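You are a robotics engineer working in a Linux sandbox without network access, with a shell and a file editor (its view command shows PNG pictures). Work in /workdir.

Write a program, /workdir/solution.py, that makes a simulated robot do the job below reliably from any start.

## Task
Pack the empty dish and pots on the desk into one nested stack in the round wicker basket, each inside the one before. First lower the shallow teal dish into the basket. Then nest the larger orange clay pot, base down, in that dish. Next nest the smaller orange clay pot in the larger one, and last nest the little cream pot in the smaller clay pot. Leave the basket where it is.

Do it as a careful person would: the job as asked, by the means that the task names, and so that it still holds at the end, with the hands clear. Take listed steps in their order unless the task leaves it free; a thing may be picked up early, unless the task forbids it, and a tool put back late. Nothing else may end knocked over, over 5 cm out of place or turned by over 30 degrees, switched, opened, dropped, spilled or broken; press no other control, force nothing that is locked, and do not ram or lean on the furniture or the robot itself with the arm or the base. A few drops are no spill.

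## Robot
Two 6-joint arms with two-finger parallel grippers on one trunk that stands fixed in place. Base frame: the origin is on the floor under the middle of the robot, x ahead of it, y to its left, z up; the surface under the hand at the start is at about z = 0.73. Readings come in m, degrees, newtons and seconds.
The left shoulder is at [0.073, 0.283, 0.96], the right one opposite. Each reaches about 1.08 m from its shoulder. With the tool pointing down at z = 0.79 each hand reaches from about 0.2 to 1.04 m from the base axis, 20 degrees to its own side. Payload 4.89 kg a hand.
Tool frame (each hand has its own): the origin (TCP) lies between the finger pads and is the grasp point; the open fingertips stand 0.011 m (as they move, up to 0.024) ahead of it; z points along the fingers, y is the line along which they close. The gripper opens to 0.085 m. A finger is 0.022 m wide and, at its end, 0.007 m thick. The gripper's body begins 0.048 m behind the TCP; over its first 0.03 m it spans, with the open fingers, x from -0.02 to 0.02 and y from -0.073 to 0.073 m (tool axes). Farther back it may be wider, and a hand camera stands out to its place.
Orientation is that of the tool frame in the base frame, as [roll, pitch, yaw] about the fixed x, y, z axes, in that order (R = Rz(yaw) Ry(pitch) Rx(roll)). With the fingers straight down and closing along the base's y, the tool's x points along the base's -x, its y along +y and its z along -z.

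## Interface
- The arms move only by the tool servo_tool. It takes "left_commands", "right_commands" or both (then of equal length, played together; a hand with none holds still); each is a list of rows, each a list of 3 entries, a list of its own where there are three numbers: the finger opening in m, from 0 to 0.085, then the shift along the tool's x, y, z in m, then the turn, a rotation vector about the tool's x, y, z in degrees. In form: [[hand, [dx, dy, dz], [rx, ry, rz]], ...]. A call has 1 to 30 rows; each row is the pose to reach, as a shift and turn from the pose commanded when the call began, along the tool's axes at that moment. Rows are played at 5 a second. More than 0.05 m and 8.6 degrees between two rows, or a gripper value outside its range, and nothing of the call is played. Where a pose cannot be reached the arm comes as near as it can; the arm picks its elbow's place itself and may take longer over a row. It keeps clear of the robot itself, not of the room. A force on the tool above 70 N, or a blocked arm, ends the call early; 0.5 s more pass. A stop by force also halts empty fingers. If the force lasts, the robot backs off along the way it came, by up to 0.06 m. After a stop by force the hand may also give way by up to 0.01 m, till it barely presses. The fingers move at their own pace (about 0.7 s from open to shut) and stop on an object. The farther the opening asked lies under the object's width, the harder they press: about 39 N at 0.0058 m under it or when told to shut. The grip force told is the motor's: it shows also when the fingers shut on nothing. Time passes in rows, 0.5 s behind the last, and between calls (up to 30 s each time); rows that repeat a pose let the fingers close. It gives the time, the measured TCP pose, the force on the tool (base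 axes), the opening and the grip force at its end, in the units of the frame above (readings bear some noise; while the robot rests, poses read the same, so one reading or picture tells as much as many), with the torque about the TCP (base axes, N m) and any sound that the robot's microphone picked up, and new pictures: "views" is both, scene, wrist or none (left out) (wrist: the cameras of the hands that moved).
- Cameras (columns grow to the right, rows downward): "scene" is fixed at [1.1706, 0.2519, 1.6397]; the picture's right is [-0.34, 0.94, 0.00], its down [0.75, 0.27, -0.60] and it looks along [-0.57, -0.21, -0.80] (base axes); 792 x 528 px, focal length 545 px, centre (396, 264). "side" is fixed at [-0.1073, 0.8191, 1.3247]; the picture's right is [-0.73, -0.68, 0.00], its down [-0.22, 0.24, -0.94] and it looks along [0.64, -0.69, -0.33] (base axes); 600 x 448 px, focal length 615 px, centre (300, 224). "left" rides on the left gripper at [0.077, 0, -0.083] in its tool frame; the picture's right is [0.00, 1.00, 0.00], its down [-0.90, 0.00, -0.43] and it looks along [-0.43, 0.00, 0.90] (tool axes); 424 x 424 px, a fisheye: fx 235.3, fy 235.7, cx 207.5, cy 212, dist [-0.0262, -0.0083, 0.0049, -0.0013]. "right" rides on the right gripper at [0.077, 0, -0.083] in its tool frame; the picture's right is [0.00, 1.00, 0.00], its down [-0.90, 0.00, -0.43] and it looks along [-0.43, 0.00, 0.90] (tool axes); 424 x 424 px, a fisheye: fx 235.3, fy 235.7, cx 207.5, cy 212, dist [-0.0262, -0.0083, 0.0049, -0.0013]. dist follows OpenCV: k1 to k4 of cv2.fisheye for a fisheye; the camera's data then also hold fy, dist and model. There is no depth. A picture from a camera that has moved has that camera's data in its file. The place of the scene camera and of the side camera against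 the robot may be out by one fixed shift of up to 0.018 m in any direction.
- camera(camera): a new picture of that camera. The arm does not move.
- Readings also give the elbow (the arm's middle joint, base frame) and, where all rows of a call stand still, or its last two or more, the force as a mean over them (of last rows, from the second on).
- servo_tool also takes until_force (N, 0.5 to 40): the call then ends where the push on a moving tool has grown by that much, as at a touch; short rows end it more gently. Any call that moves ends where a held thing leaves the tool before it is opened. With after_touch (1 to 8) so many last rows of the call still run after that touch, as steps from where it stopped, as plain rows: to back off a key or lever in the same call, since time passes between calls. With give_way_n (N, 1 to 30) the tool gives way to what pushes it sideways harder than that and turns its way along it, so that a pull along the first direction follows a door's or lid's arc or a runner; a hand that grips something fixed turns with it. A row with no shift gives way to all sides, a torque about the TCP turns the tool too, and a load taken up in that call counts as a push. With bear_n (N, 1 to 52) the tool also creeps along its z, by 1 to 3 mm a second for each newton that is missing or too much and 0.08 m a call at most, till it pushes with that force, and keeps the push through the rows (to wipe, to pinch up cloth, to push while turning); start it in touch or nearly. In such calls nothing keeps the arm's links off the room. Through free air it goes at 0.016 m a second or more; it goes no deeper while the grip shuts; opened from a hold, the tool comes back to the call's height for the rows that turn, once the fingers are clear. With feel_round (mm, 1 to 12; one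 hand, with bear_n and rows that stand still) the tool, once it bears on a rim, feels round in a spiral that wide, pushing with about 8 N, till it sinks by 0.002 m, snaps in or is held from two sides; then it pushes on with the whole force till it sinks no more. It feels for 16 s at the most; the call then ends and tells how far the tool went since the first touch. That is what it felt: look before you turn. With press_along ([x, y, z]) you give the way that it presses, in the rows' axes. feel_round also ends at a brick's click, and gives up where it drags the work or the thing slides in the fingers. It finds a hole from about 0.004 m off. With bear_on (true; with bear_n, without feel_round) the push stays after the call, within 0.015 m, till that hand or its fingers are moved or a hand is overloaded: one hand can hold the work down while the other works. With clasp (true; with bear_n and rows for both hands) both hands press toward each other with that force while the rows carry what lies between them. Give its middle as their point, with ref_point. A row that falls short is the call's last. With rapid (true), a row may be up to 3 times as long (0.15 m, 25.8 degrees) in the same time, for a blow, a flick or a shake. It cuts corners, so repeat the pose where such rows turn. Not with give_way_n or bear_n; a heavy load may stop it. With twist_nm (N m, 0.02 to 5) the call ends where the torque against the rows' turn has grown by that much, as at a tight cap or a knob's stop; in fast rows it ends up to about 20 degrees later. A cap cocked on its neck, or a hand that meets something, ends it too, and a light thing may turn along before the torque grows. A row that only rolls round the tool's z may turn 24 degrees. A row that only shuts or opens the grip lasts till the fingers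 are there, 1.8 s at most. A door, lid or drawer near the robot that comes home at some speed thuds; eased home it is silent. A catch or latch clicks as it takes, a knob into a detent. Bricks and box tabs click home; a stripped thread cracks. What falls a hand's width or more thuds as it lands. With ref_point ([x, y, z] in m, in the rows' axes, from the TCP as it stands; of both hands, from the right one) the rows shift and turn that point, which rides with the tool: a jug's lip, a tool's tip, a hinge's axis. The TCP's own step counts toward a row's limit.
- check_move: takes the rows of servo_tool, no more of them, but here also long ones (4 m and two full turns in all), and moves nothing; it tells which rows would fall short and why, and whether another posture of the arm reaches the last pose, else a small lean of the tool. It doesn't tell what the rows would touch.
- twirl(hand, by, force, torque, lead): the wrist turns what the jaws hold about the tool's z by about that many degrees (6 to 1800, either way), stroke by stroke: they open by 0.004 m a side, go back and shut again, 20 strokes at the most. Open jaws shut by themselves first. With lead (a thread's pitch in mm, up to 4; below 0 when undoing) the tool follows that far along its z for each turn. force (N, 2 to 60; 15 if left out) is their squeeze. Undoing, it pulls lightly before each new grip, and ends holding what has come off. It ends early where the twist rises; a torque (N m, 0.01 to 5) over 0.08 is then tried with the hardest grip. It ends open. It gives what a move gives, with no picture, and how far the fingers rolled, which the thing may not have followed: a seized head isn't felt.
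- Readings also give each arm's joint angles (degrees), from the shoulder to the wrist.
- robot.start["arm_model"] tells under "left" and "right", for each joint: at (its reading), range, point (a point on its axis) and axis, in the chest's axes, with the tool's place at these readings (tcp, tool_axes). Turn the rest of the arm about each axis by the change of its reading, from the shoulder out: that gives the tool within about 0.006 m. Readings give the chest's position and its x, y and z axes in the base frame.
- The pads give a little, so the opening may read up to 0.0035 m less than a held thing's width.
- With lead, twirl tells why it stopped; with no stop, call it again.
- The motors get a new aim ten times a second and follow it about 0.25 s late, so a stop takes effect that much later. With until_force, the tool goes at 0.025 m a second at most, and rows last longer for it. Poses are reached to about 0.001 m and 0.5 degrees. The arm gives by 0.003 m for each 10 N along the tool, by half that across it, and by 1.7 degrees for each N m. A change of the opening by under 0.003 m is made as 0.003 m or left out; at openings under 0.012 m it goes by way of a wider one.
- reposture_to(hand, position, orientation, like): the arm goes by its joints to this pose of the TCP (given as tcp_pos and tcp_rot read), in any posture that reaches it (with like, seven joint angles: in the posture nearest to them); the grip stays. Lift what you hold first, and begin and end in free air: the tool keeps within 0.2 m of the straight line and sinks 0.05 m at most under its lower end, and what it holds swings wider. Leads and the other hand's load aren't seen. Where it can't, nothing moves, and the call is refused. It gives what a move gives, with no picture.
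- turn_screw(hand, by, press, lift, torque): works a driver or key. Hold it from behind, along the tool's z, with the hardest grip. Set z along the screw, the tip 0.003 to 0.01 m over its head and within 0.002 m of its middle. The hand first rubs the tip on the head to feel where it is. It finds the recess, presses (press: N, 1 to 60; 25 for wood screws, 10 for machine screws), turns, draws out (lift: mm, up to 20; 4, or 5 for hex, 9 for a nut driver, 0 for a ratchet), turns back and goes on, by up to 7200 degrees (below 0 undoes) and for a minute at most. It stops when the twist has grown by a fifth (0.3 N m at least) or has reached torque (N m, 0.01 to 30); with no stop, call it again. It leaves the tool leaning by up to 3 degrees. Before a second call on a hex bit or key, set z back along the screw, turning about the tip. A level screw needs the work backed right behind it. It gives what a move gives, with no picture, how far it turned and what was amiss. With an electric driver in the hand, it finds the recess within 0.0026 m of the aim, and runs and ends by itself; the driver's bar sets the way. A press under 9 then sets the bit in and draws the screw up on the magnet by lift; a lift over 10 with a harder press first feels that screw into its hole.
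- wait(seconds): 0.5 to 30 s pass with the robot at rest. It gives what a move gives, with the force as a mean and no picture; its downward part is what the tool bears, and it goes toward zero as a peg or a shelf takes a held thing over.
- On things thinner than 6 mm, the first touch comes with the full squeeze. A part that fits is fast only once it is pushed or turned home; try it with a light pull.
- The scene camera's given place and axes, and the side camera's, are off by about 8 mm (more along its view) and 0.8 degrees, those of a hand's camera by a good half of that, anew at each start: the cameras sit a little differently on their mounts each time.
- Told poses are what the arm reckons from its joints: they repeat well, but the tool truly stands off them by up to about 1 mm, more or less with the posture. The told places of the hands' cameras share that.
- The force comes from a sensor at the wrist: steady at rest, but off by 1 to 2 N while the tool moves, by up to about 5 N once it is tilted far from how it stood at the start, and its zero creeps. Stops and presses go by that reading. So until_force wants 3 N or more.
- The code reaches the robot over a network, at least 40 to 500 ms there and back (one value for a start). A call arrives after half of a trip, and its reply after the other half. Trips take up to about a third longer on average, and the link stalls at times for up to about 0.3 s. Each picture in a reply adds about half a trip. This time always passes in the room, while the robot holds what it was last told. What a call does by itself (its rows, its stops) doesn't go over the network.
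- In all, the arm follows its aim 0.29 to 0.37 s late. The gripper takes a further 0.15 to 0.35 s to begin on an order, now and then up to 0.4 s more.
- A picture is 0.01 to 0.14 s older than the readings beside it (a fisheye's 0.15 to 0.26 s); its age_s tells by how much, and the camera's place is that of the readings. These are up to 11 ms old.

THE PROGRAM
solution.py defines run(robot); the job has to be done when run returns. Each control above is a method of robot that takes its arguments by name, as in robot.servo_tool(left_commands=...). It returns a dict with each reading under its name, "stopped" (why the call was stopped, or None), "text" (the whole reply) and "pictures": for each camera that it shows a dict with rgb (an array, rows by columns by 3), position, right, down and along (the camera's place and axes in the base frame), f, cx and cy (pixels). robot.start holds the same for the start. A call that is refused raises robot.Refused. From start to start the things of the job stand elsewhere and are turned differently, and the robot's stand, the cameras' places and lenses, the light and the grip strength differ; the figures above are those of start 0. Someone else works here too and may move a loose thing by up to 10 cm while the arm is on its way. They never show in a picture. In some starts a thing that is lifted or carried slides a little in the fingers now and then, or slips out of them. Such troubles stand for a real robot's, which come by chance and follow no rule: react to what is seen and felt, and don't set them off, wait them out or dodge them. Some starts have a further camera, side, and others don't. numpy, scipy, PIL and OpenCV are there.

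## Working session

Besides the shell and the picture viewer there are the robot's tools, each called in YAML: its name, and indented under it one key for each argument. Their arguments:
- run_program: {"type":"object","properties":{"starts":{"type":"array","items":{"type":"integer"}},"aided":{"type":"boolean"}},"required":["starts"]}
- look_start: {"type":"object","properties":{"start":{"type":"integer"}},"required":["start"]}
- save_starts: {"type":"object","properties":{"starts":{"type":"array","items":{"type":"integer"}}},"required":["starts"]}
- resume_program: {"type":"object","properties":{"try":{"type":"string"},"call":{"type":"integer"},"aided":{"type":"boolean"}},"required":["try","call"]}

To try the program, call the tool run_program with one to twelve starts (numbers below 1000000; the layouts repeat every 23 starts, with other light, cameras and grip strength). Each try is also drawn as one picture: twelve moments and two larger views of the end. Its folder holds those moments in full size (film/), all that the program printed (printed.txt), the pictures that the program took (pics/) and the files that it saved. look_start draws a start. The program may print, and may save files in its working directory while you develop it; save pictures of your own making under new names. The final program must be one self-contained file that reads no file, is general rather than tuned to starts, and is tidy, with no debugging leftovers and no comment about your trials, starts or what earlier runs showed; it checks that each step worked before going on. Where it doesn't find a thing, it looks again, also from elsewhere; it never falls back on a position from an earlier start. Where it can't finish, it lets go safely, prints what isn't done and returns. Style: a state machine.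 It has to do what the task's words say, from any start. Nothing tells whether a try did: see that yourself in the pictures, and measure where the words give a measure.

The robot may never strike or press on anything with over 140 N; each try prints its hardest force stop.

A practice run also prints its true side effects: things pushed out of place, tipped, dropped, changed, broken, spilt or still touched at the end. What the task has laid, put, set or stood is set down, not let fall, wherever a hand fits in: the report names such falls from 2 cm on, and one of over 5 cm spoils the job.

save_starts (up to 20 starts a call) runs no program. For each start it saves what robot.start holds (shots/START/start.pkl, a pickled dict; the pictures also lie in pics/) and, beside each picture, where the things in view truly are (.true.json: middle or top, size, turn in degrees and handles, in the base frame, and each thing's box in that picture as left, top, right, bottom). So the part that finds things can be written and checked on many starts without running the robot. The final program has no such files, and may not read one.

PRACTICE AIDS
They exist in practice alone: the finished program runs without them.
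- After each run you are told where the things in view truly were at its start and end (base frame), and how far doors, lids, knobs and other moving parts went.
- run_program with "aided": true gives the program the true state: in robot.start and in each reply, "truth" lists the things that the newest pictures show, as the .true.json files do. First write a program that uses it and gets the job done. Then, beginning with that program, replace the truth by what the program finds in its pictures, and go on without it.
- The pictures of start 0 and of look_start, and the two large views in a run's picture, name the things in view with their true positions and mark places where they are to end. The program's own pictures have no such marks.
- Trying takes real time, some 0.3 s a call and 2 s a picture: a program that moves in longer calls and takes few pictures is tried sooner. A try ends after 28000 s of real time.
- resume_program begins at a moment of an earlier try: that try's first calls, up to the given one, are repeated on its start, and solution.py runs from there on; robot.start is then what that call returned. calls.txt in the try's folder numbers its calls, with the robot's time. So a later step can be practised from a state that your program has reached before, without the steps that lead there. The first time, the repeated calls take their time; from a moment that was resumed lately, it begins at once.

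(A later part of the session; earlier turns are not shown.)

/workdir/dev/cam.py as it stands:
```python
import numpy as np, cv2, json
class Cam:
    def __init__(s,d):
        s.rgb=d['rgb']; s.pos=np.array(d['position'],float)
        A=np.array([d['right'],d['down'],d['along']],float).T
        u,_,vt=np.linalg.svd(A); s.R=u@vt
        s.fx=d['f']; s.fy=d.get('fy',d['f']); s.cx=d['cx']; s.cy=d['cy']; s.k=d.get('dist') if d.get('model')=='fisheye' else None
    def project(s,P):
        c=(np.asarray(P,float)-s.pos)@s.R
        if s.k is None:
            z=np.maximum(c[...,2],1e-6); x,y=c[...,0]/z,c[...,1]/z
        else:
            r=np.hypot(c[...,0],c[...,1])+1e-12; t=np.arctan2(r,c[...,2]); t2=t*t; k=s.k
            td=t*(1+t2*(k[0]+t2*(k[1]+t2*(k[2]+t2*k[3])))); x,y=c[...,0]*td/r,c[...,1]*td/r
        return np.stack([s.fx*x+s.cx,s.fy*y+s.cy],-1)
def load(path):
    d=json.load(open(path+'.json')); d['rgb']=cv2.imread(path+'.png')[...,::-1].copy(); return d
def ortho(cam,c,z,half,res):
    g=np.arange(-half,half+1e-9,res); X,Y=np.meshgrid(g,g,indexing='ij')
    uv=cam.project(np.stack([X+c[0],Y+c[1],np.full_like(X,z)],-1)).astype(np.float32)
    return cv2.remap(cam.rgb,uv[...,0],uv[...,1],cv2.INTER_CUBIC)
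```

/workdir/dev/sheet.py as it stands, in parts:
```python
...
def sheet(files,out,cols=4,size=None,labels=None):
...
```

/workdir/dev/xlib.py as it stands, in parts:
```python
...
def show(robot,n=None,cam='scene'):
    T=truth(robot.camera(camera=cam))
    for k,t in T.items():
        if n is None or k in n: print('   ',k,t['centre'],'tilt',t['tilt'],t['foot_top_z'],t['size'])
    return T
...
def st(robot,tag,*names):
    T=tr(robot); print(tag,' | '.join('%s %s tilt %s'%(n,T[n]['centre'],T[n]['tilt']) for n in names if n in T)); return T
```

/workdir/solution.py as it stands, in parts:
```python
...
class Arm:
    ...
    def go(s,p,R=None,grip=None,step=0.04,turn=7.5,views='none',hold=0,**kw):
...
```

View /workdir/dev/out/s.jpg

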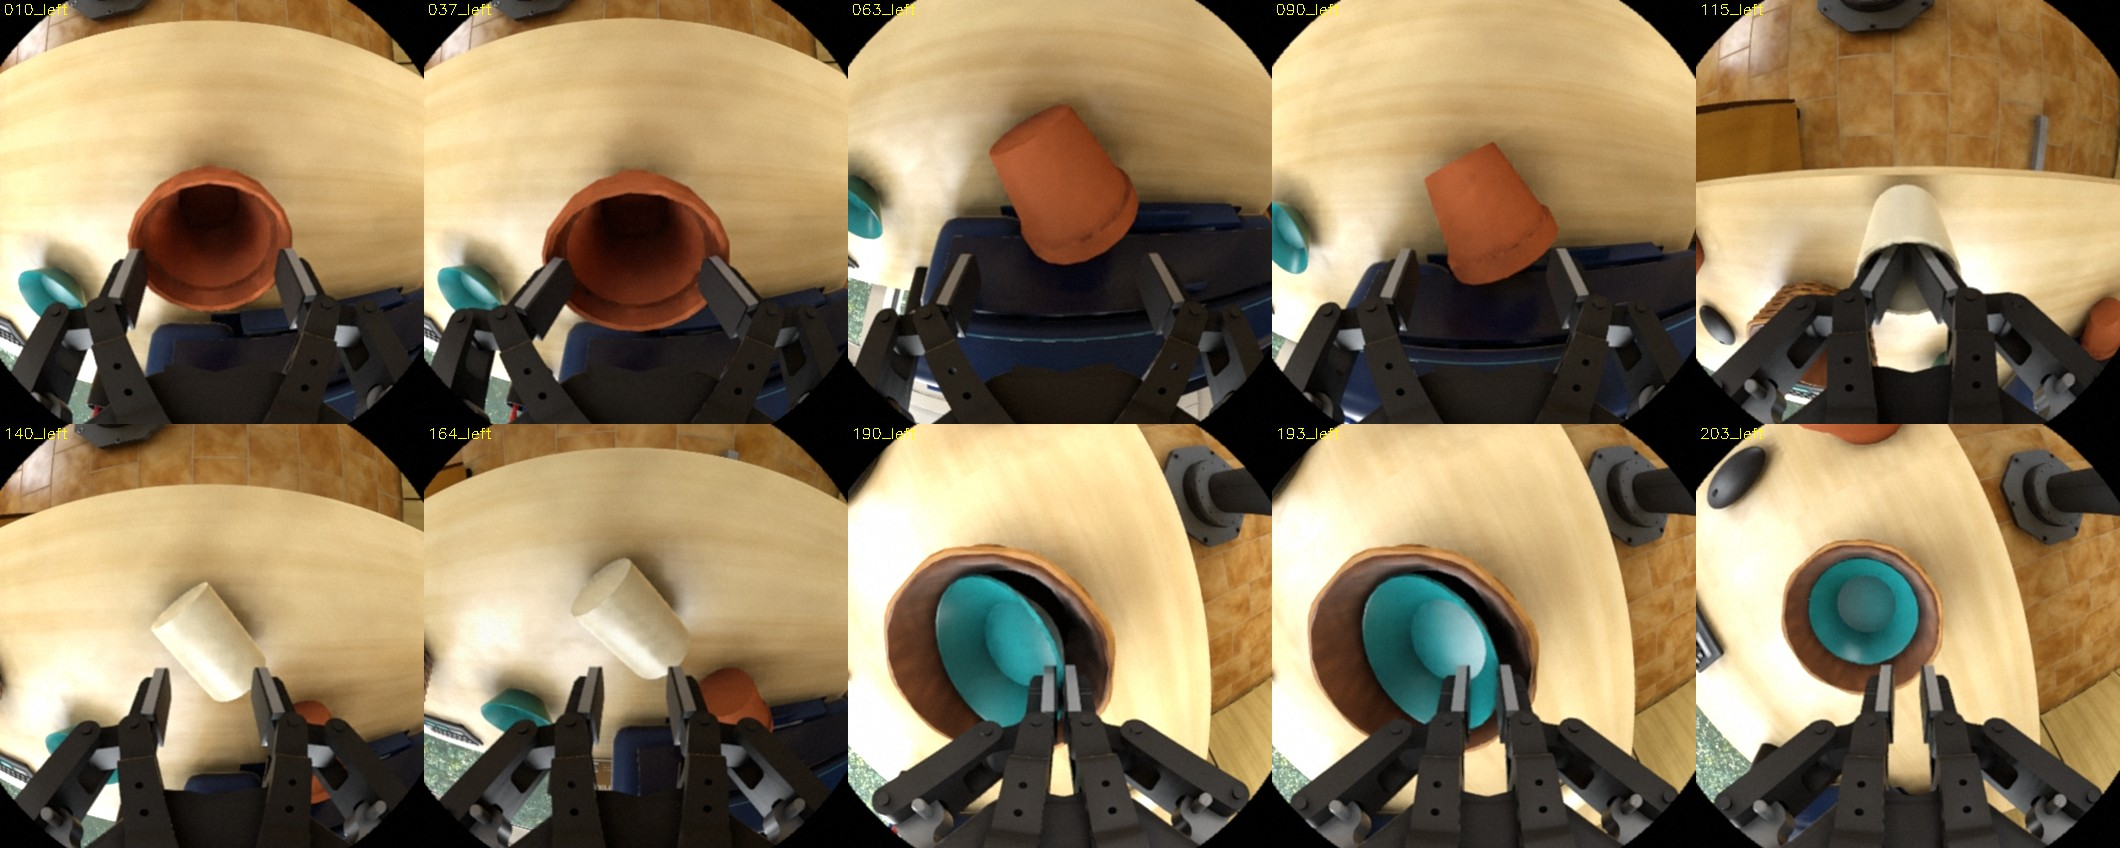

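```bash
cd /workdir; cat > dev/data.py <<'EOF'
import pickle,json,glob,numpy as np
def name(t):
    n={'sorting dish':'dish','wicker pot':'basket','brush pot':'cream'}.get(t['name'])
    if t['name']=='clay flower pot': n='large' if max(t['size'])>0.11 else 'small'
    return n
def start(i):
    s=pickle.load(open(f'/workdir/shots/{i}/start.pkl','rb')); T={}
    for f in glob.glob(f'/workdir/shots/{i}/pics/*.true.json'):
        for t in json.load(open(f))['things']:
            if 'size' in t and name(t): T[name(t)]=t
    return s,T
EOF
cat > dev/t3.py <<'EOF'
import sys; sys.path.insert(0,'dev')
from cam import *; from data import *; from sheet import sheet
R={'dish':.055,'basket':.068,'large':.06,'small':.048,'cream':.025}
col={'dish':(200,200,0),'basket':(0,80,140),'large':(0,0,255),'small':(0,0,255),'cream':(0,200,0),'desk':(0,220,255),'floor':(255,0,255)}
pl=np.full((700,1400,3),255,np.uint8); rng=np.random.default_rng(0); st={}
for i in range(40):
    s,T=start(i)
    for cn,d in s['pictures'].items():
        cam=Cam(d); im=cv2.GaussianBlur(cam.rgb,(0,0),1).astype(float)
        def samp(P):
            uv=cam.project(P).round().astype(int); ok=(uv[:,0]>=0)&(uv[:,1]>=0)&(uv[:,0]<im.shape[1])&(uv[:,1]<im.shape[0])
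            if cam.k is not None: ok&=uv[:,1]<250
            return im[uv[ok,1],uv[ok,0]]
        S={}
        for n,t in T.items():
            a=rng.uniform(0,6.28,40); r=np.sqrt(rng.uniform(0,1,40))*R[n]*0.55
            S[n]=samp(np.c_[t['centre'][0]+r*np.cos(a),t['centre'][1]+r*np.sin(a),np.full(40,t['foot_top_z'][1])])
        S['desk']=samp(np.c_[rng.uniform(.63,.83,200),rng.uniform(-.1,.6,200),np.full(200,.73)])
        S['floor']=samp(np.c_[rng.uniform(.3,.45,40),rng.uniform(-.3,.6,40),np.full(40,.0)])
        if len(S['desk'])<20: continue
        ref=np.median(S['desk'],0); st.setdefault(cn,[]).append(ref)
        for n,v in S.items():
            if n=='desk': v=v[:30]
            l=np.log(v+8); 
            for q in l:
                cv2.circle(pl,(int(350+(q[0]-q[1])*250),int(200-(q[2]-q[1])*400)),1,col[n],-1)
                cv2.circle(pl,(int(1050+(q[0]-q[1])*250),int(50+(5.6-q[1])*180)),1,col[n],-1)
for x in np.arange(-1,1.3,0.25):
    for o in (350,1050): cv2.putText(pl,'%.2f'%x,(int(o+x*250)-15,690),0,0.4,(0,0,0)); cv2.line(pl,(int(o+x*250),0),(int(o+x*250),680),(200,200,200))
for y in np.arange(-1,0.5,0.25): cv2.putText(pl,'%.2f'%y,(0,int(200-y*400)),0,0.4,(0,0,0))
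for g in (255,128,64,32,16): cv2.putText(pl,str(g),(700,int(50+(5.6-np.log(g+8))*180)),0,0.4,(0,0,0))
cv2.imwrite('dev/out/s.png',pl)
for k,v in st.items():
    v=np.array(v); print(k,v.min(0).round(),v.max(0).round(),np.percentile(np.log(v[:,0]/v[:,1]),[0,50,100]).round(2),np.percentile(np.log(v[:,2]/v[:,1]),[0,50,100]).round(2))
sheet([f'shots/{i}/pics/000_{c}.png' for i in (1,4,6,8,15,20,21,32,35,39) for c in ('left','right')],'dev/out/s.jpg',5,size=(340,340),labels=[f'{i}{c}' for i in (1,4,6,8,15,20,21,32,35,39) for c in 'LR'])
EOF
python3 dev/t3.py
```

```text
scene [148. 122.  82.] [244. 200. 149.] [0.07 0.16 0.26] [-0.44 -0.34 -0.23]
right [140. 117.  68.] [253. 234. 168.] [0.03 0.16 0.42] [-0.54 -0.33 -0.16]
left [147. 120.  77.] [254. 223. 186.] [0.03 0.13 0.24] [-0.48 -0.3  -0.15]
side [117.  80.  52.] [240. 203. 156.] [0.07 0.17 0.4 ] [-0.47 -0.34 -0.17]
```

View /workdir/dev/out/s.png

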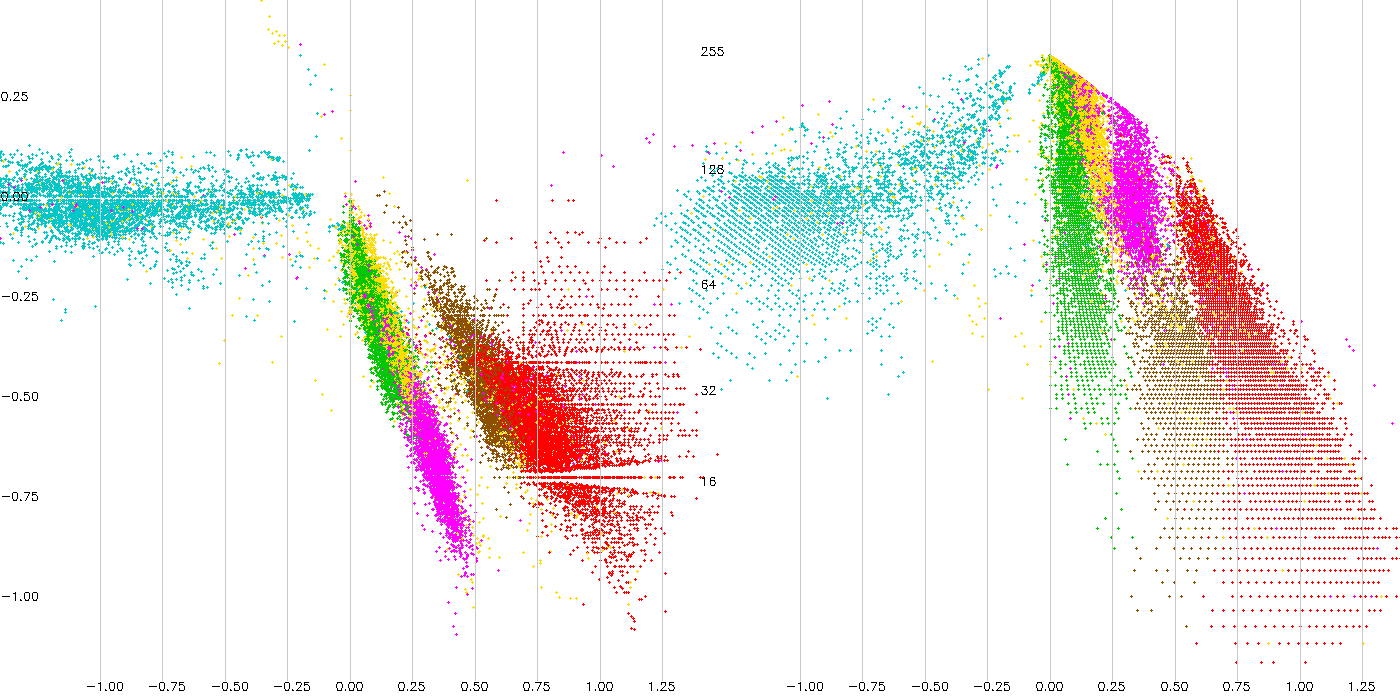

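View /workdir/dev/out/s.jpg

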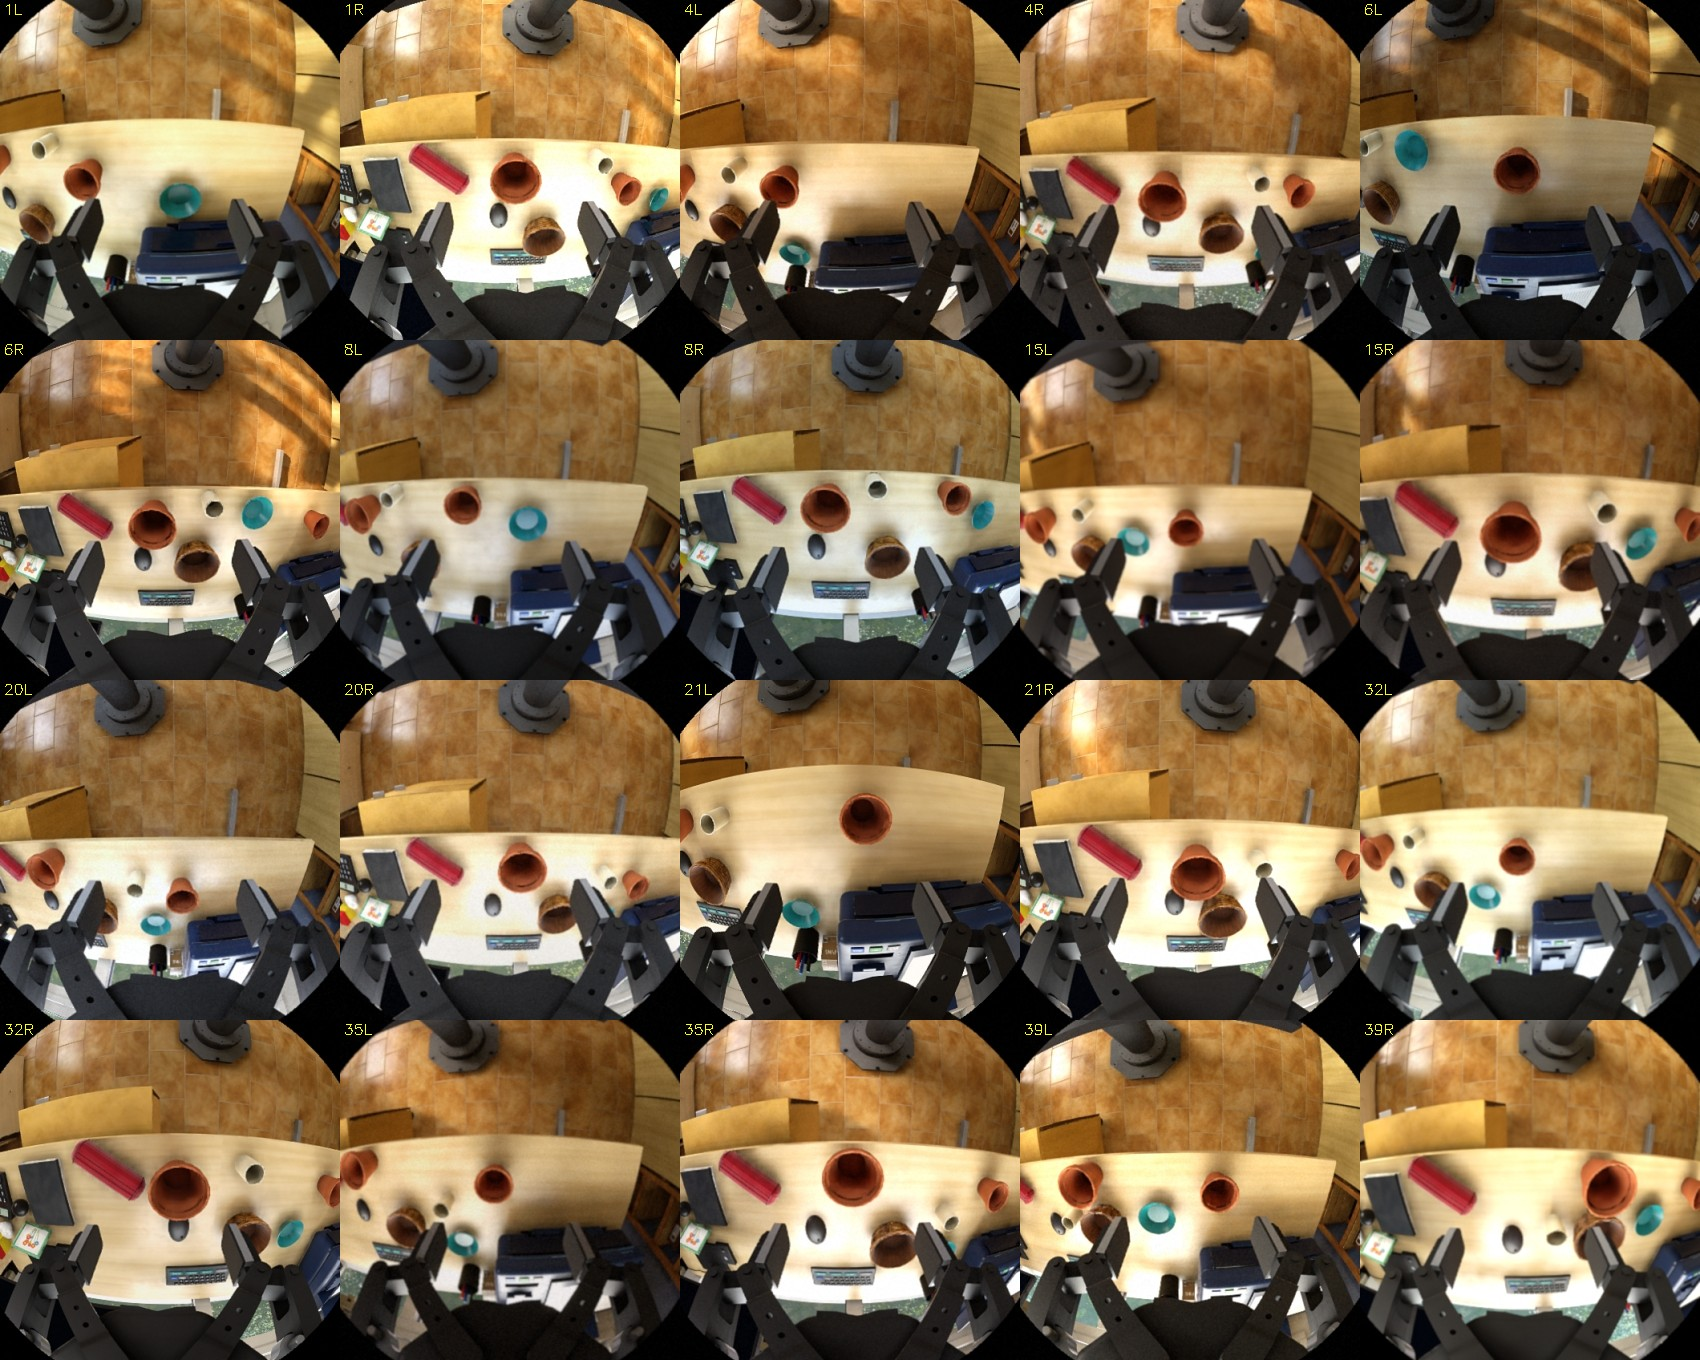

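```bash
cd /workdir; mkdir -p dev/src; cat > dev/src/10_geometry.py <<'EOF'
"""Nest the dish, the two clay pots and the cream pot in the wicker basket.

A pose is a 4 x 4 matrix in the base frame. A vessel's frame sits in the middle
of its mouth, with z pointing out of it. Lengths are in metres, angles in degrees.
"""
from dataclasses import dataclass
from itertools import product

import cv2
import numpy as np
from scipy import ndimage
from scipy.optimize import least_squares
from scipy.spatial.transform import Rotation

DESK = 0.73
UP = np.array([0.0, 0.0, 1.0])


# ---------------------------------------------------------------- geometry

def shift(x=0.0, y=0.0, z=0.0):
    pose = np.eye(4)
    pose[:3, 3] = x, y, z
    return pose


def turn(x=0.0, y=0.0, z=0.0):
    """The pose that turns by a rotation vector."""
    pose = np.eye(4)
    pose[:3, :3] = Rotation.from_rotvec([x, y, z], degrees=True).as_matrix()
    return pose


def turn_of(pose):
    return Rotation.from_matrix(pose[..., :3, :3]).as_rotvec(degrees=True)


def inv(pose):
    return np.linalg.inv(pose)


def carry(pose, points):
    """Points given in a pose's frame, in the frame that the pose is given in."""
    return points @ np.swapaxes(pose[..., :3, :3], -1, -2) + pose[..., None, :3, 3]


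def raised(pose, by):
    return shift(z=by) @ pose


def at_height(pose, z):
    return raised(pose, z - pose[2, 3])


def apart(a, b):
    """The level distance between two poses."""
    return float(np.linalg.norm(a[:2, 3] - b[:2, 3]))


def tilt(pose):
    return float(np.degrees(np.arccos(np.clip(pose[2, 2], -1, 1))))


def blend(a, b, shares):
    """Poses at these shares of the straight way from a to b."""
    shares = np.asarray(shares, float)[:, None]
    poses = np.tile(np.eye(4), (len(shares), 1, 1))
    poses[:, :3, 3] = a[:3, 3] + shares * (b[:3, 3] - a[:3, 3])
    part = Rotation.from_rotvec(shares * turn_of(inv(a) @ b), degrees=True)
    poses[:, :3, :3] = a[:3, :3] @ part.as_matrix()
    return poses


def steps(a, b, length, angle):
    """How many steps of at most this length and angle lead from a to b."""
    need = max(np.linalg.norm(b[:3, 3] - a[:3, 3]) / length,
               np.linalg.norm(turn_of(inv(a) @ b)) / angle)
    return max(1, int(np.ceil(need)))


DOWN = turn(y=180)  # fingers straight down, camera on the robot's side


# ---------------------------------------------------------------- the things

@dataclass(frozen=True)
class Vessel:
    name: str
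    colour: str
    outline: tuple        # (radius, depth under the rim), from the rim to the base
    mouth: float          # inner radius at the rim
    wall: float = 0.0     # radius at which the wall is pinched; 0: gripped across
    slope: float = 0.0    # lean of the pinched wall
    bite: float = 0.0     # how far the fingertips go past the rim
    approach: float = 0.0  # finger opening on the way in
    loosened: float = 0.0  # finger opening that lets it go
    held: tuple = ()      # finger openings that mean it is held
    seat: float = 0.0     # height of its rim over the rim of the one it rests in

    @property
    def radius(self):
        return self.outline[0][0]

    @property
    def height(self):
        return self.outline[-1][1]

    def standing_at(self, x, y):
        return shift(x, y, DESK + self.height)


BASKET = Vessel("wicker basket", "wicker", ((0.069, 0), (0.055, 0.071)), 0.0655)
DISH = Vessel("teal dish", "teal", ((0.055, 0), (0.034, 0.036)), 0.054,
              0.053, 30, 0.016, 0.026, 0.014, (0.0012, 0.012), -0.030)
LARGE = Vessel("larger clay pot", "clay",
               ((0.0605, 0), (0.0605, 0.018), (0.054, 0.0185), (0.040, 0.103)), 0.055,
               0.0575, 12, 0.028, 0.036, 0.028, (0.004, 0.022), 0.081)
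SMALL = Vessel("smaller clay pot", "clay",
               ((0.048, 0), (0.048, 0.0145), (0.043, 0.015), (0.032, 0.082)), 0.044,
               0.045, 0, 0.012, 0.026, 0.016, (0.003, 0.016), -0.008)
CREAM = Vessel("cream pot", "cream", ((0.0255, 0), (0.0255, 0.070)), 0.0225,
               0.0, 0, 0.015, 0.078, 0.060, (0.042, 0.057), -0.005)
NEST = (BASKET, DISH, LARGE, SMALL, CREAM)


# ---------------------------------------------------------------- the hand

OPEN = 0.085


def fingertip(opening):
    """How far the fingertips stand ahead of the TCP; they swing on a link."""
    return np.sqrt(0.0575 ** 2 - (opening / 2 - 0.0057) ** 2) - 0.033


def hand_balls(opening):
    """Balls (x, y, z, radius in the tool frame) that cover the hand."""
    half, tip = opening / 2, fingertip(opening)
    finger = [(half + 0.005, tip - 0.008, 0.011), (half + 0.007, tip - 0.026, 0.013),
              (half + 0.012, tip - 0.046, 0.019), (0.044 + half / 2, -0.050, 0.015),
              (0.058 + half / 6, -0.074, 0.014)]
    balls = [(0, side * y, z, r) for side in (-1, 1) for y, z, r in finger]
    balls += [(0, 0, -0.080, 0.040), (0, 0, -0.130, 0.045), (0, 0, -0.180, 0.045),
              (0.088, 0, -0.106, 0.025), (-0.048, 0, -0.107, 0.028)]
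    return np.array(balls)


def grasp(vessel, side, lean):
    """The tool's pose in the vessel's frame. The vessel lies toward this side of the
    tool's y, and the tool leans about the line along which it closes."""
    tips = shift(y=-side * vessel.wall) @ turn(x=side * vessel.slope)
    tips = tips @ shift(x=vessel.bite * np.tan(np.radians(lean)) / 2, z=-vessel.bite)
    return tips @ DOWN @ turn(y=-lean) @ shift(z=-fingertip(np.mean(vessel.held)))


EOF
cat > dev/src/30_arm.py <<'EOF'
# ---------------------------------------------------------------- the arms

class Arm:
    """One arm: its latest readings, its reach and its moves."""

    MOST_ROWS = 30

    def __init__(self, robot, side):
        self.robot, self.side = robot, side
        self.outward = 1 if side == "left" else -1
        model = robot.start["arm_model"][side]
        base, shoulder, _, elbow, wrist1, wrist2, flange = np.array(model["point"])
        across, forward, tcp = np.array(model["axis"][1]), np.array(model["axis"][5]), model["tcp"]

        def in_plane(link):
            return np.linalg.norm(link - (link @ across) * across)

        self.shoulder = base + robot.start["chest position"]
        self.upper, self.fore = in_plane(elbow - shoulder), in_plane(wrist1 - elbow)
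        self.offset = (base - wrist2) @ across
        self.knuckle = abs((flange - wrist2) @ forward)
        self.hand = abs((tcp - wrist2) @ np.array(model["axis"][6]))
        self.grip = OPEN
        self.read(robot.start)

    def read(self, reply):
        self.reply = reply
        self.pose = shift(*reply[f"{self.side}_tcp_pos"])
        self.pose[:3, :3] = Rotation.from_euler(
            "xyz", reply[f"{self.side}_tcp_rot"], degrees=True).as_matrix()
        self.opening = reply[f"{self.side}_gripper_width"]

    def heading(self, pose):
        """The direction in which the arm points when it reaches for a place."""
        x, y = pose[:2, 3] - self.shoulder[:2]
        return np.degrees(np.arctan2(y, x) + np.arcsin(self.offset / np.hypot(x, y)))

    def posture(self, poses):
        """For tool poses: the reach to spare, the wrist's roll, and balls that cover
        the wrist and the forearm."""
        x, y, z, tcp = (poses[..., :3, k] for k in range(4))
        centre = tcp - self.hand * z
        dx, dy = centre[..., 0] - self.shoulder[0], centre[..., 1] - self.shoulder[1]
        swing = np.arctan2(dy, dx) + np.arcsin(np.clip(self.offset / np.hypot(dx, dy), -1, 1))
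        across = np.stack([-np.sin(swing), np.cos(swing), 0 * swing], -1)
        forward = np.cross(z, across)
        forward /= np.linalg.norm(forward, axis=-1, keepdims=True)
        knuckle = centre - self.knuckle * forward
        wrist = knuckle + self.offset * across
        span = np.linalg.norm(wrist - self.shoulder, axis=-1)
        roll = np.degrees(np.arctan2((y * forward).sum(-1), -(x * forward).sum(-1)))
        forearm = wrist + 0.2 * (self.shoulder + 0.2 * UP - wrist)
        centres = np.stack([centre, knuckle, wrist, forearm], -2)
        balls = np.concatenate([centres, np.full(centres.shape[:-1] + (1,), 0.06)], -1)
        return self.upper + self.fore - span, roll, balls

    def play(self, poses, grips=None, **options):
        """Run the tool through these poses; True where nothing stopped it."""
        grips = [self.grip] * len(poses) if grips is None else list(grips)
        self.grip = grips[-1]
        for first in range(0, len(poses), self.MOST_ROWS):
            part = inv(self.pose) @ np.array(poses[first:first + self.MOST_ROWS])
            rows = [[float(grip), row[:3, 3].tolist(), turn_of(row).tolist()]
                    for grip, row in zip(grips[first:], part)]
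            self.read(self.robot.servo_tool(**{f"{self.side}_commands": rows}, **options))
            if self.reply["stopped"]:
                return False
        return True

    def move(self, *way, step=0.035, **options):
        """Go straight from pose to pose, easing in and out."""
        poses, last = [], self.pose
        for pose in way:
            count = steps(last, pose, step, 6.5)
            shares = np.linspace(0, 1, count + 1) if count < 3 else np.r_[
                0, np.arange(0.35, count), count] / count
            poses += list(blend(last, pose, shares[1:]))
            last = pose
        return self.play(poses + [last], **options)

    def feel(self, pose, force=3.5):
        """Creep to a pose; True where the hand met something on the way."""
        count = steps(self.pose, pose, 0.005, 3)
        way = blend(self.pose, pose, np.linspace(0, 1, count + 1)[1:])
        return not self.play(way, until_force=force)

    def set_fingers(self, opening):
        self.play([self.pose] * 5, [opening] * 5)


EOF
cat > dev/t4.py <<'EOF'
import sys; sys.path.insert(0,'dev')
exec(open('dev/src/10_geometry.py').read()); exec(open('dev/src/30_arm.py').read())
from data import *
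class Rb: pass
for i in (0,5):
    r=Rb(); r.start,T=start(i)
    for s in ('left','right'):
        a=Arm(r,s); print(a.shoulder,a.upper,a.fore,a.offset,a.knuckle,a.hand); sp,roll,b=a.posture(a.pose); q=r.start[s+'_joint angles']
        print(sp,a.upper+a.fore-np.sqrt(a.upper**2+a.fore**2+2*a.upper*a.fore*np.cos(np.radians(q[3]))),roll,q,a.heading(a.pose),b[2],r.start['arm_model'][s]['point'][4])
print([round(fingertip(w),4) for w in (0,.01,.03,.05,.085)])
print(grasp(DISH,1,0).round(3)); print(grasp(CREAM,1,20).round(3))
EOF
python3 dev/t4.py
```

```text
[0.0601 0.4199 0.9601] 0.4249828981744542 0.3919668606869662 0.1340106 0.09996425000000003 0.24200384000000003
0.2319274322261471 0.23181022882825764 5.484757594238063 [-5.5, 4.3, 0.0, 88.6, 92.9, 90.0, -5.4] 5.484757594238048 [0.48128456 0.46034238 1.36410384 0.06      ] [0.4819, 0.4532, 0.4041]
[ 0.0601 -0.4201  0.9601] 0.42500222941089655 0.39198665176924646 -0.13404077 0.10003479000000004 0.24208
0.2210039497996309 0.2210009378449984 -1.0667717057267125 [-1.0, 5.6, 0.0, 86.4, 91.9, 90.0, -1.0] -1.0667717057267259 [ 0.49268703 -0.42815513  1.36998     0.06      ] [0.493, -0.4209, 0.4098]
[0.0599 0.4199 0.9599] 0.4249676936751895 0.39196521502779413 0.13395993 0.09999753 0.24205246
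0.29808168080651265 0.2983234493827531 -1.678737193513231 [1.7, -7.8, 0.0, 101.3, 93.3, 90.0, 1.7] -1.6803773473747303 [0.3931924  0.41013189 1.35742654 0.06      ] [0.393, 0.4033, 0.3976]
[ 0.0599 -0.4201  0.9599] 0.4250104926314053 0.391916622463339 -0.13399386 0.10001708999999999 0.24203128000000002
0.23253422795562884 0.23229855260759302 16.896154259479218 [16.9, 7.8, 0.0, 88.7, 96.5, 89.9, 16.9] 16.925636530676407 [ 0.48722189 -0.29030089  1.33681278  0.06      ] [0.4856, -0.2834, 0.3769]
[np.float64(0.0242), np.float64(0.0245), np.float64(0.0237), np.float64(0.0212), np.float64(0.0112)]
[[-1.     0.     0.    -0.   ]
 [ 0.     0.866  0.5   -0.057]
 [-0.     0.5   -0.866  0.007]
 [ 0.     0.     0.     1.   ]]
[[-0.94   0.     0.342 -0.005]
 [ 0.     1.     0.     0.   ]
 [-0.342  0.    -0.94   0.005]
 [ 0.     0.     0.     1.   ]]
```

```bash
cd /workdir; cat > dev/src/40_plan.py <<'EOF'
# ---------------------------------------------------------------- planning

@dataclass
class Plan:
    arm: Arm
    grip: np.ndarray   # the tool in the vessel's frame
    side: int
    pick: np.ndarray   # the tool's pose at the grasp
    cost: float


BLOCKED = 100.0   # a cost from here on cannot be carried out
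ROLLS = np.arange(-100, 101, 10)
DISH_TIP = 28     # the dish goes in far edge first, which leaves room for the outer finger


def strain(arm, poses, opening, room, ignore=(), load=None):
    """A cost for each row of poses: it grows as reach and clearance run out."""
    spare, roll, balls = arm.posture(poses)
    own = hand_balls(opening) if load is None else np.vstack([hand_balls(opening), load])
    centres = np.concatenate([carry(poses, own[:, :3]), balls[..., :3]], -2)
    radii = np.r_[own[:, 3], balls[..., 3].reshape(-1, balls.shape[-2])[0]]
    gap = (room.distance(centres, ignore) - radii).min(-1).min(-1)
    spare = spare.min(-1)
    cost = 4 * np.maximum(0, 1 - spare / 0.04) ** 2 + 5 * np.maximum(0, 1 - gap / 0.035) ** 2
    return cost + BLOCKED * ((spare < 0.006) | (gap < 0) | (np.abs(roll).max(-1) > 150))


def best_turn(arm, place, grip, lifts, opening, room, ignore):
    """The cheapest tool pose for this grip, turned about the vertical through a place."""
    spot = shift(*place[:3, 3])
    poses = np.array([spot @ turn(z=arm.heading(place) + roll) @ inv(spot) @ place @ grip
                      for roll in ROLLS])
    stack = np.stack([shift(z=lift) @ poses for lift in lifts], 1)
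    costs = strain(arm, stack, opening, room, ignore) + (ROLLS / 150) ** 2
    return poses[costs.argmin()], costs.min()


def seat_grip(vessel, grip, side, nested):
    """The tool's pose in the frame of the vessel's seat as it is let go."""
    if vessel is DISH and nested:
        return shift(y=side * 0.004, z=0.013) @ turn(x=-side * DISH_TIP) @ grip
    return grip


def choose_plan(arms, vessel, room, seat, entry, nested):
    """The arm and grip that best take a vessel from where it is to a seat."""
    place = room.places[vessel]
    plans = []
    for arm, side, lean in product(arms, (1, -1) if vessel.wall else (1,), (0, 10, 18, 26)):
        grip = grasp(vessel, side, lean)
        pick, take = best_turn(arm, place, grip, (0, 0.04, 0.09), vessel.approach, room, [vessel])
        _, put = best_turn(arm, seat, seat_grip(vessel, grip, side, nested), (0, entry),
                           vessel.loosened, room, NEST[:NEST.index(vessel) + 1])
        plans.append(Plan(arm, grip, side, pick, take + put + (lean / 20) ** 2))
    return min(plans, key=lambda plan: plan.cost)


def route(arm, goal, room, floor=0.0, ignore=(), load=None):
    """The cheapest of several ways from where the tool is to a goal."""
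    start, options = arm.pose, []
    for rise, back in product((0, 0.03, 0.06, 0.10, 0.16), (0, 0.08, 0.18)):
        z = floor + rise
        first, last = (at_height(pose, max(pose[2, 3], z)) for pose in (start, goal))
        middle = shift(x=-back) @ blend(first, last, [0.5])[0]
        way = [first, middle, last, goal]
        poses = np.concatenate([blend(a, b, np.linspace(0, 1, 9)) for a, b in zip(way, way[1:3])])
        cost = strain(arm, poses[None], arm.grip, room, ignore, load)[0] + 6 * rise + 4 * back
        options.append((cost, way))
    return min(options, key=lambda option: option[0])[1]


EOF
cat > dev/aided1.py <<'EOF'
NAMES={'sorting dish':DISH,'wicker pot':BASKET,'brush pot':CREAM}
def truth(r):
    out={}
    for t in r['truth']:
        if 'size' not in t: continue
        n=NAMES.get(t['name'])
        if t['name']=='clay flower pot': n=LARGE if max(t['size'])>0.11 else SMALL
        if n: out[n]=t
    return out
class Room:
    def __init__(s): s.places={}
    def distance(s,P,ignore):
        d=np.linalg.norm(np.maximum(np.maximum(np.array([0.835,0.23,0])-P,P-np.array([1.3,0.9,0.94])),0),axis=-1) if s.box is None else np.linalg.norm(np.maximum(np.maximum(s.box-P,P-np.array([1.3,0.9,0.94])),0),axis=-1)
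        for v,p in s.places.items():
            if v in ignore: continue
            d=np.minimum(d,np.hypot(np.maximum(np.linalg.norm(P[...,:2]-p[:2,3],axis=-1)-v.radius,0),np.maximum(P[...,2]-p[2,3],0)))
        return d
def run(robot):
    np.set_printoptions(suppress=True,precision=4)
    arms=[Arm(robot,s) for s in ('left','right')]; room=Room(); room.box=None; TT={}
    def note(r,tag,*vs,a=None):
        T=truth(r); TT.update(T)
        for v,t in T.items(): room.places[v]=shift(*t['centre'])@shift(z=v.height/2)
        for t in r['truth']:
            if t['name']=='printer scan key': room.box=np.array([t['centre'][0]-0.03,t['centre'][1]-0.06,0])
        print('%6.1f'%r['clock'],tag,' | '.join('%s %s t%s'%(v.name[:7],TT[v]['centre'],TT[v]['tilt']) for v in vs),('tcp %s w %s fz %s %s'%(a.pose[:3,3],a.opening,r[a.side+'_contact_force'][2],(r['stopped'] or '')[:90])) if a else '')
    note(robot.start,'start',*NEST)
    def park(a): 
        a.grip=OPEN; a.move(*route(a,shift(0.5,0.36*a.outward,1.08)@DOWN,room,0.93))
    for a in arms: park(a)
    last=None
    for k,v in enumerate(NEST[1:]):
      host=NEST[k]
      for attempt in range(3):
        def seat(): return raised(room.places[host],v.seat)
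        def entry():
            top=max(room.places[u][2,3] for u in NEST[:k+1])
            return top+0.015+(0.048-0.013 if v is DISH else v.height)-seat()[2,3]
        for it in range(4):
            plan=choose_plan(arms,v,room,seat(),entry(),True); a=plan.arm; was=room.places[v]
            print(v.name,a.side,'cost',round(plan.cost,2),'side',plan.side,'tilt',round(tilt(plan.pick@DOWN)),'roll',a.posture(plan.pick)[1].round())
            if last is not None and last is not a: park(last)
            last=a; a.grip=v.approach
            a.move(*route(a,raised(plan.pick,0.08),room,0.90),views='wrist'); note(a.reply,'hover',v,a=a)
            if apart(was,room.places[v])>0.002: continue
            a.move(plan.pick@shift(z=-0.035),views='wrist'); note(a.reply,'near',v,a=a)
            if apart(was,room.places[v])<=0.002: break
            a.move(raised(a.pose,0.05))
        if TT[v]['tilt']>20: print('TOPPLED'); return
        a.feel(plan.pick); a.set_fingers(0); note(a.reply,'grip',v,a=a)
        ok=a.move(raised(a.pose,0.025),step=0.01,views='wrist'); note(a.reply,'lift',v,a=a)
        if ok:
            grip=plan.grip.copy(); grip[:3,3]=inv(plan.pick@inv(plan.grip))[:3,:3]@(a.pose[:3,3]-room.places[v][:3,3])
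            put,c=best_turn(a,seat(),seat_grip(v,grip,plan.side,True),(0,entry()),v.loosened,room,NEST[:k+2])
            z=put[2,3]+entry(); was=room.places[host]
            ok=a.move(*route(a,raised(put,entry()),room,max(z,0.85+v.height),[v]),step=0.03,views='wrist'); note(a.reply,'above',v,host,a=a)
        if not ok:
            a.set_fingers(v.approach); a.move(raised(a.pose,0.03),views='both'); note(a.reply,'LOST',v,a=a); continue
        d=room.places[host][:3,3]-was[:3,3]; put=shift(d[0],d[1],0)@put
        if np.hypot(d[0],d[1])>0.002: a.move(raised(put,entry()))
        hit=a.feel(raised(put,-0.004 if v is not LARGE else -0.01)); note(a.reply,'down %.4f'%(a.pose[2,3]-put[2,3]),v,host,a=a); robot.camera(camera=a.side)
        a.set_fingers(v.loosened); note(a.reply,'open',v,host,a=a)
        a.move(raised(a.pose,0.025),step=0.006); a.move(raised(a.pose,0.045),views='wrist'); note(a.reply,'clear',v,host,BASKET,a=a)
        break
    park(last); note(robot.camera(camera='scene'),'end',*NEST)
EOF
cat dev/src/10_geometry.py dev/src/30_arm.py dev/src/40_plan.py dev/aided1.py > solution.py
```

```text
(no output)
```

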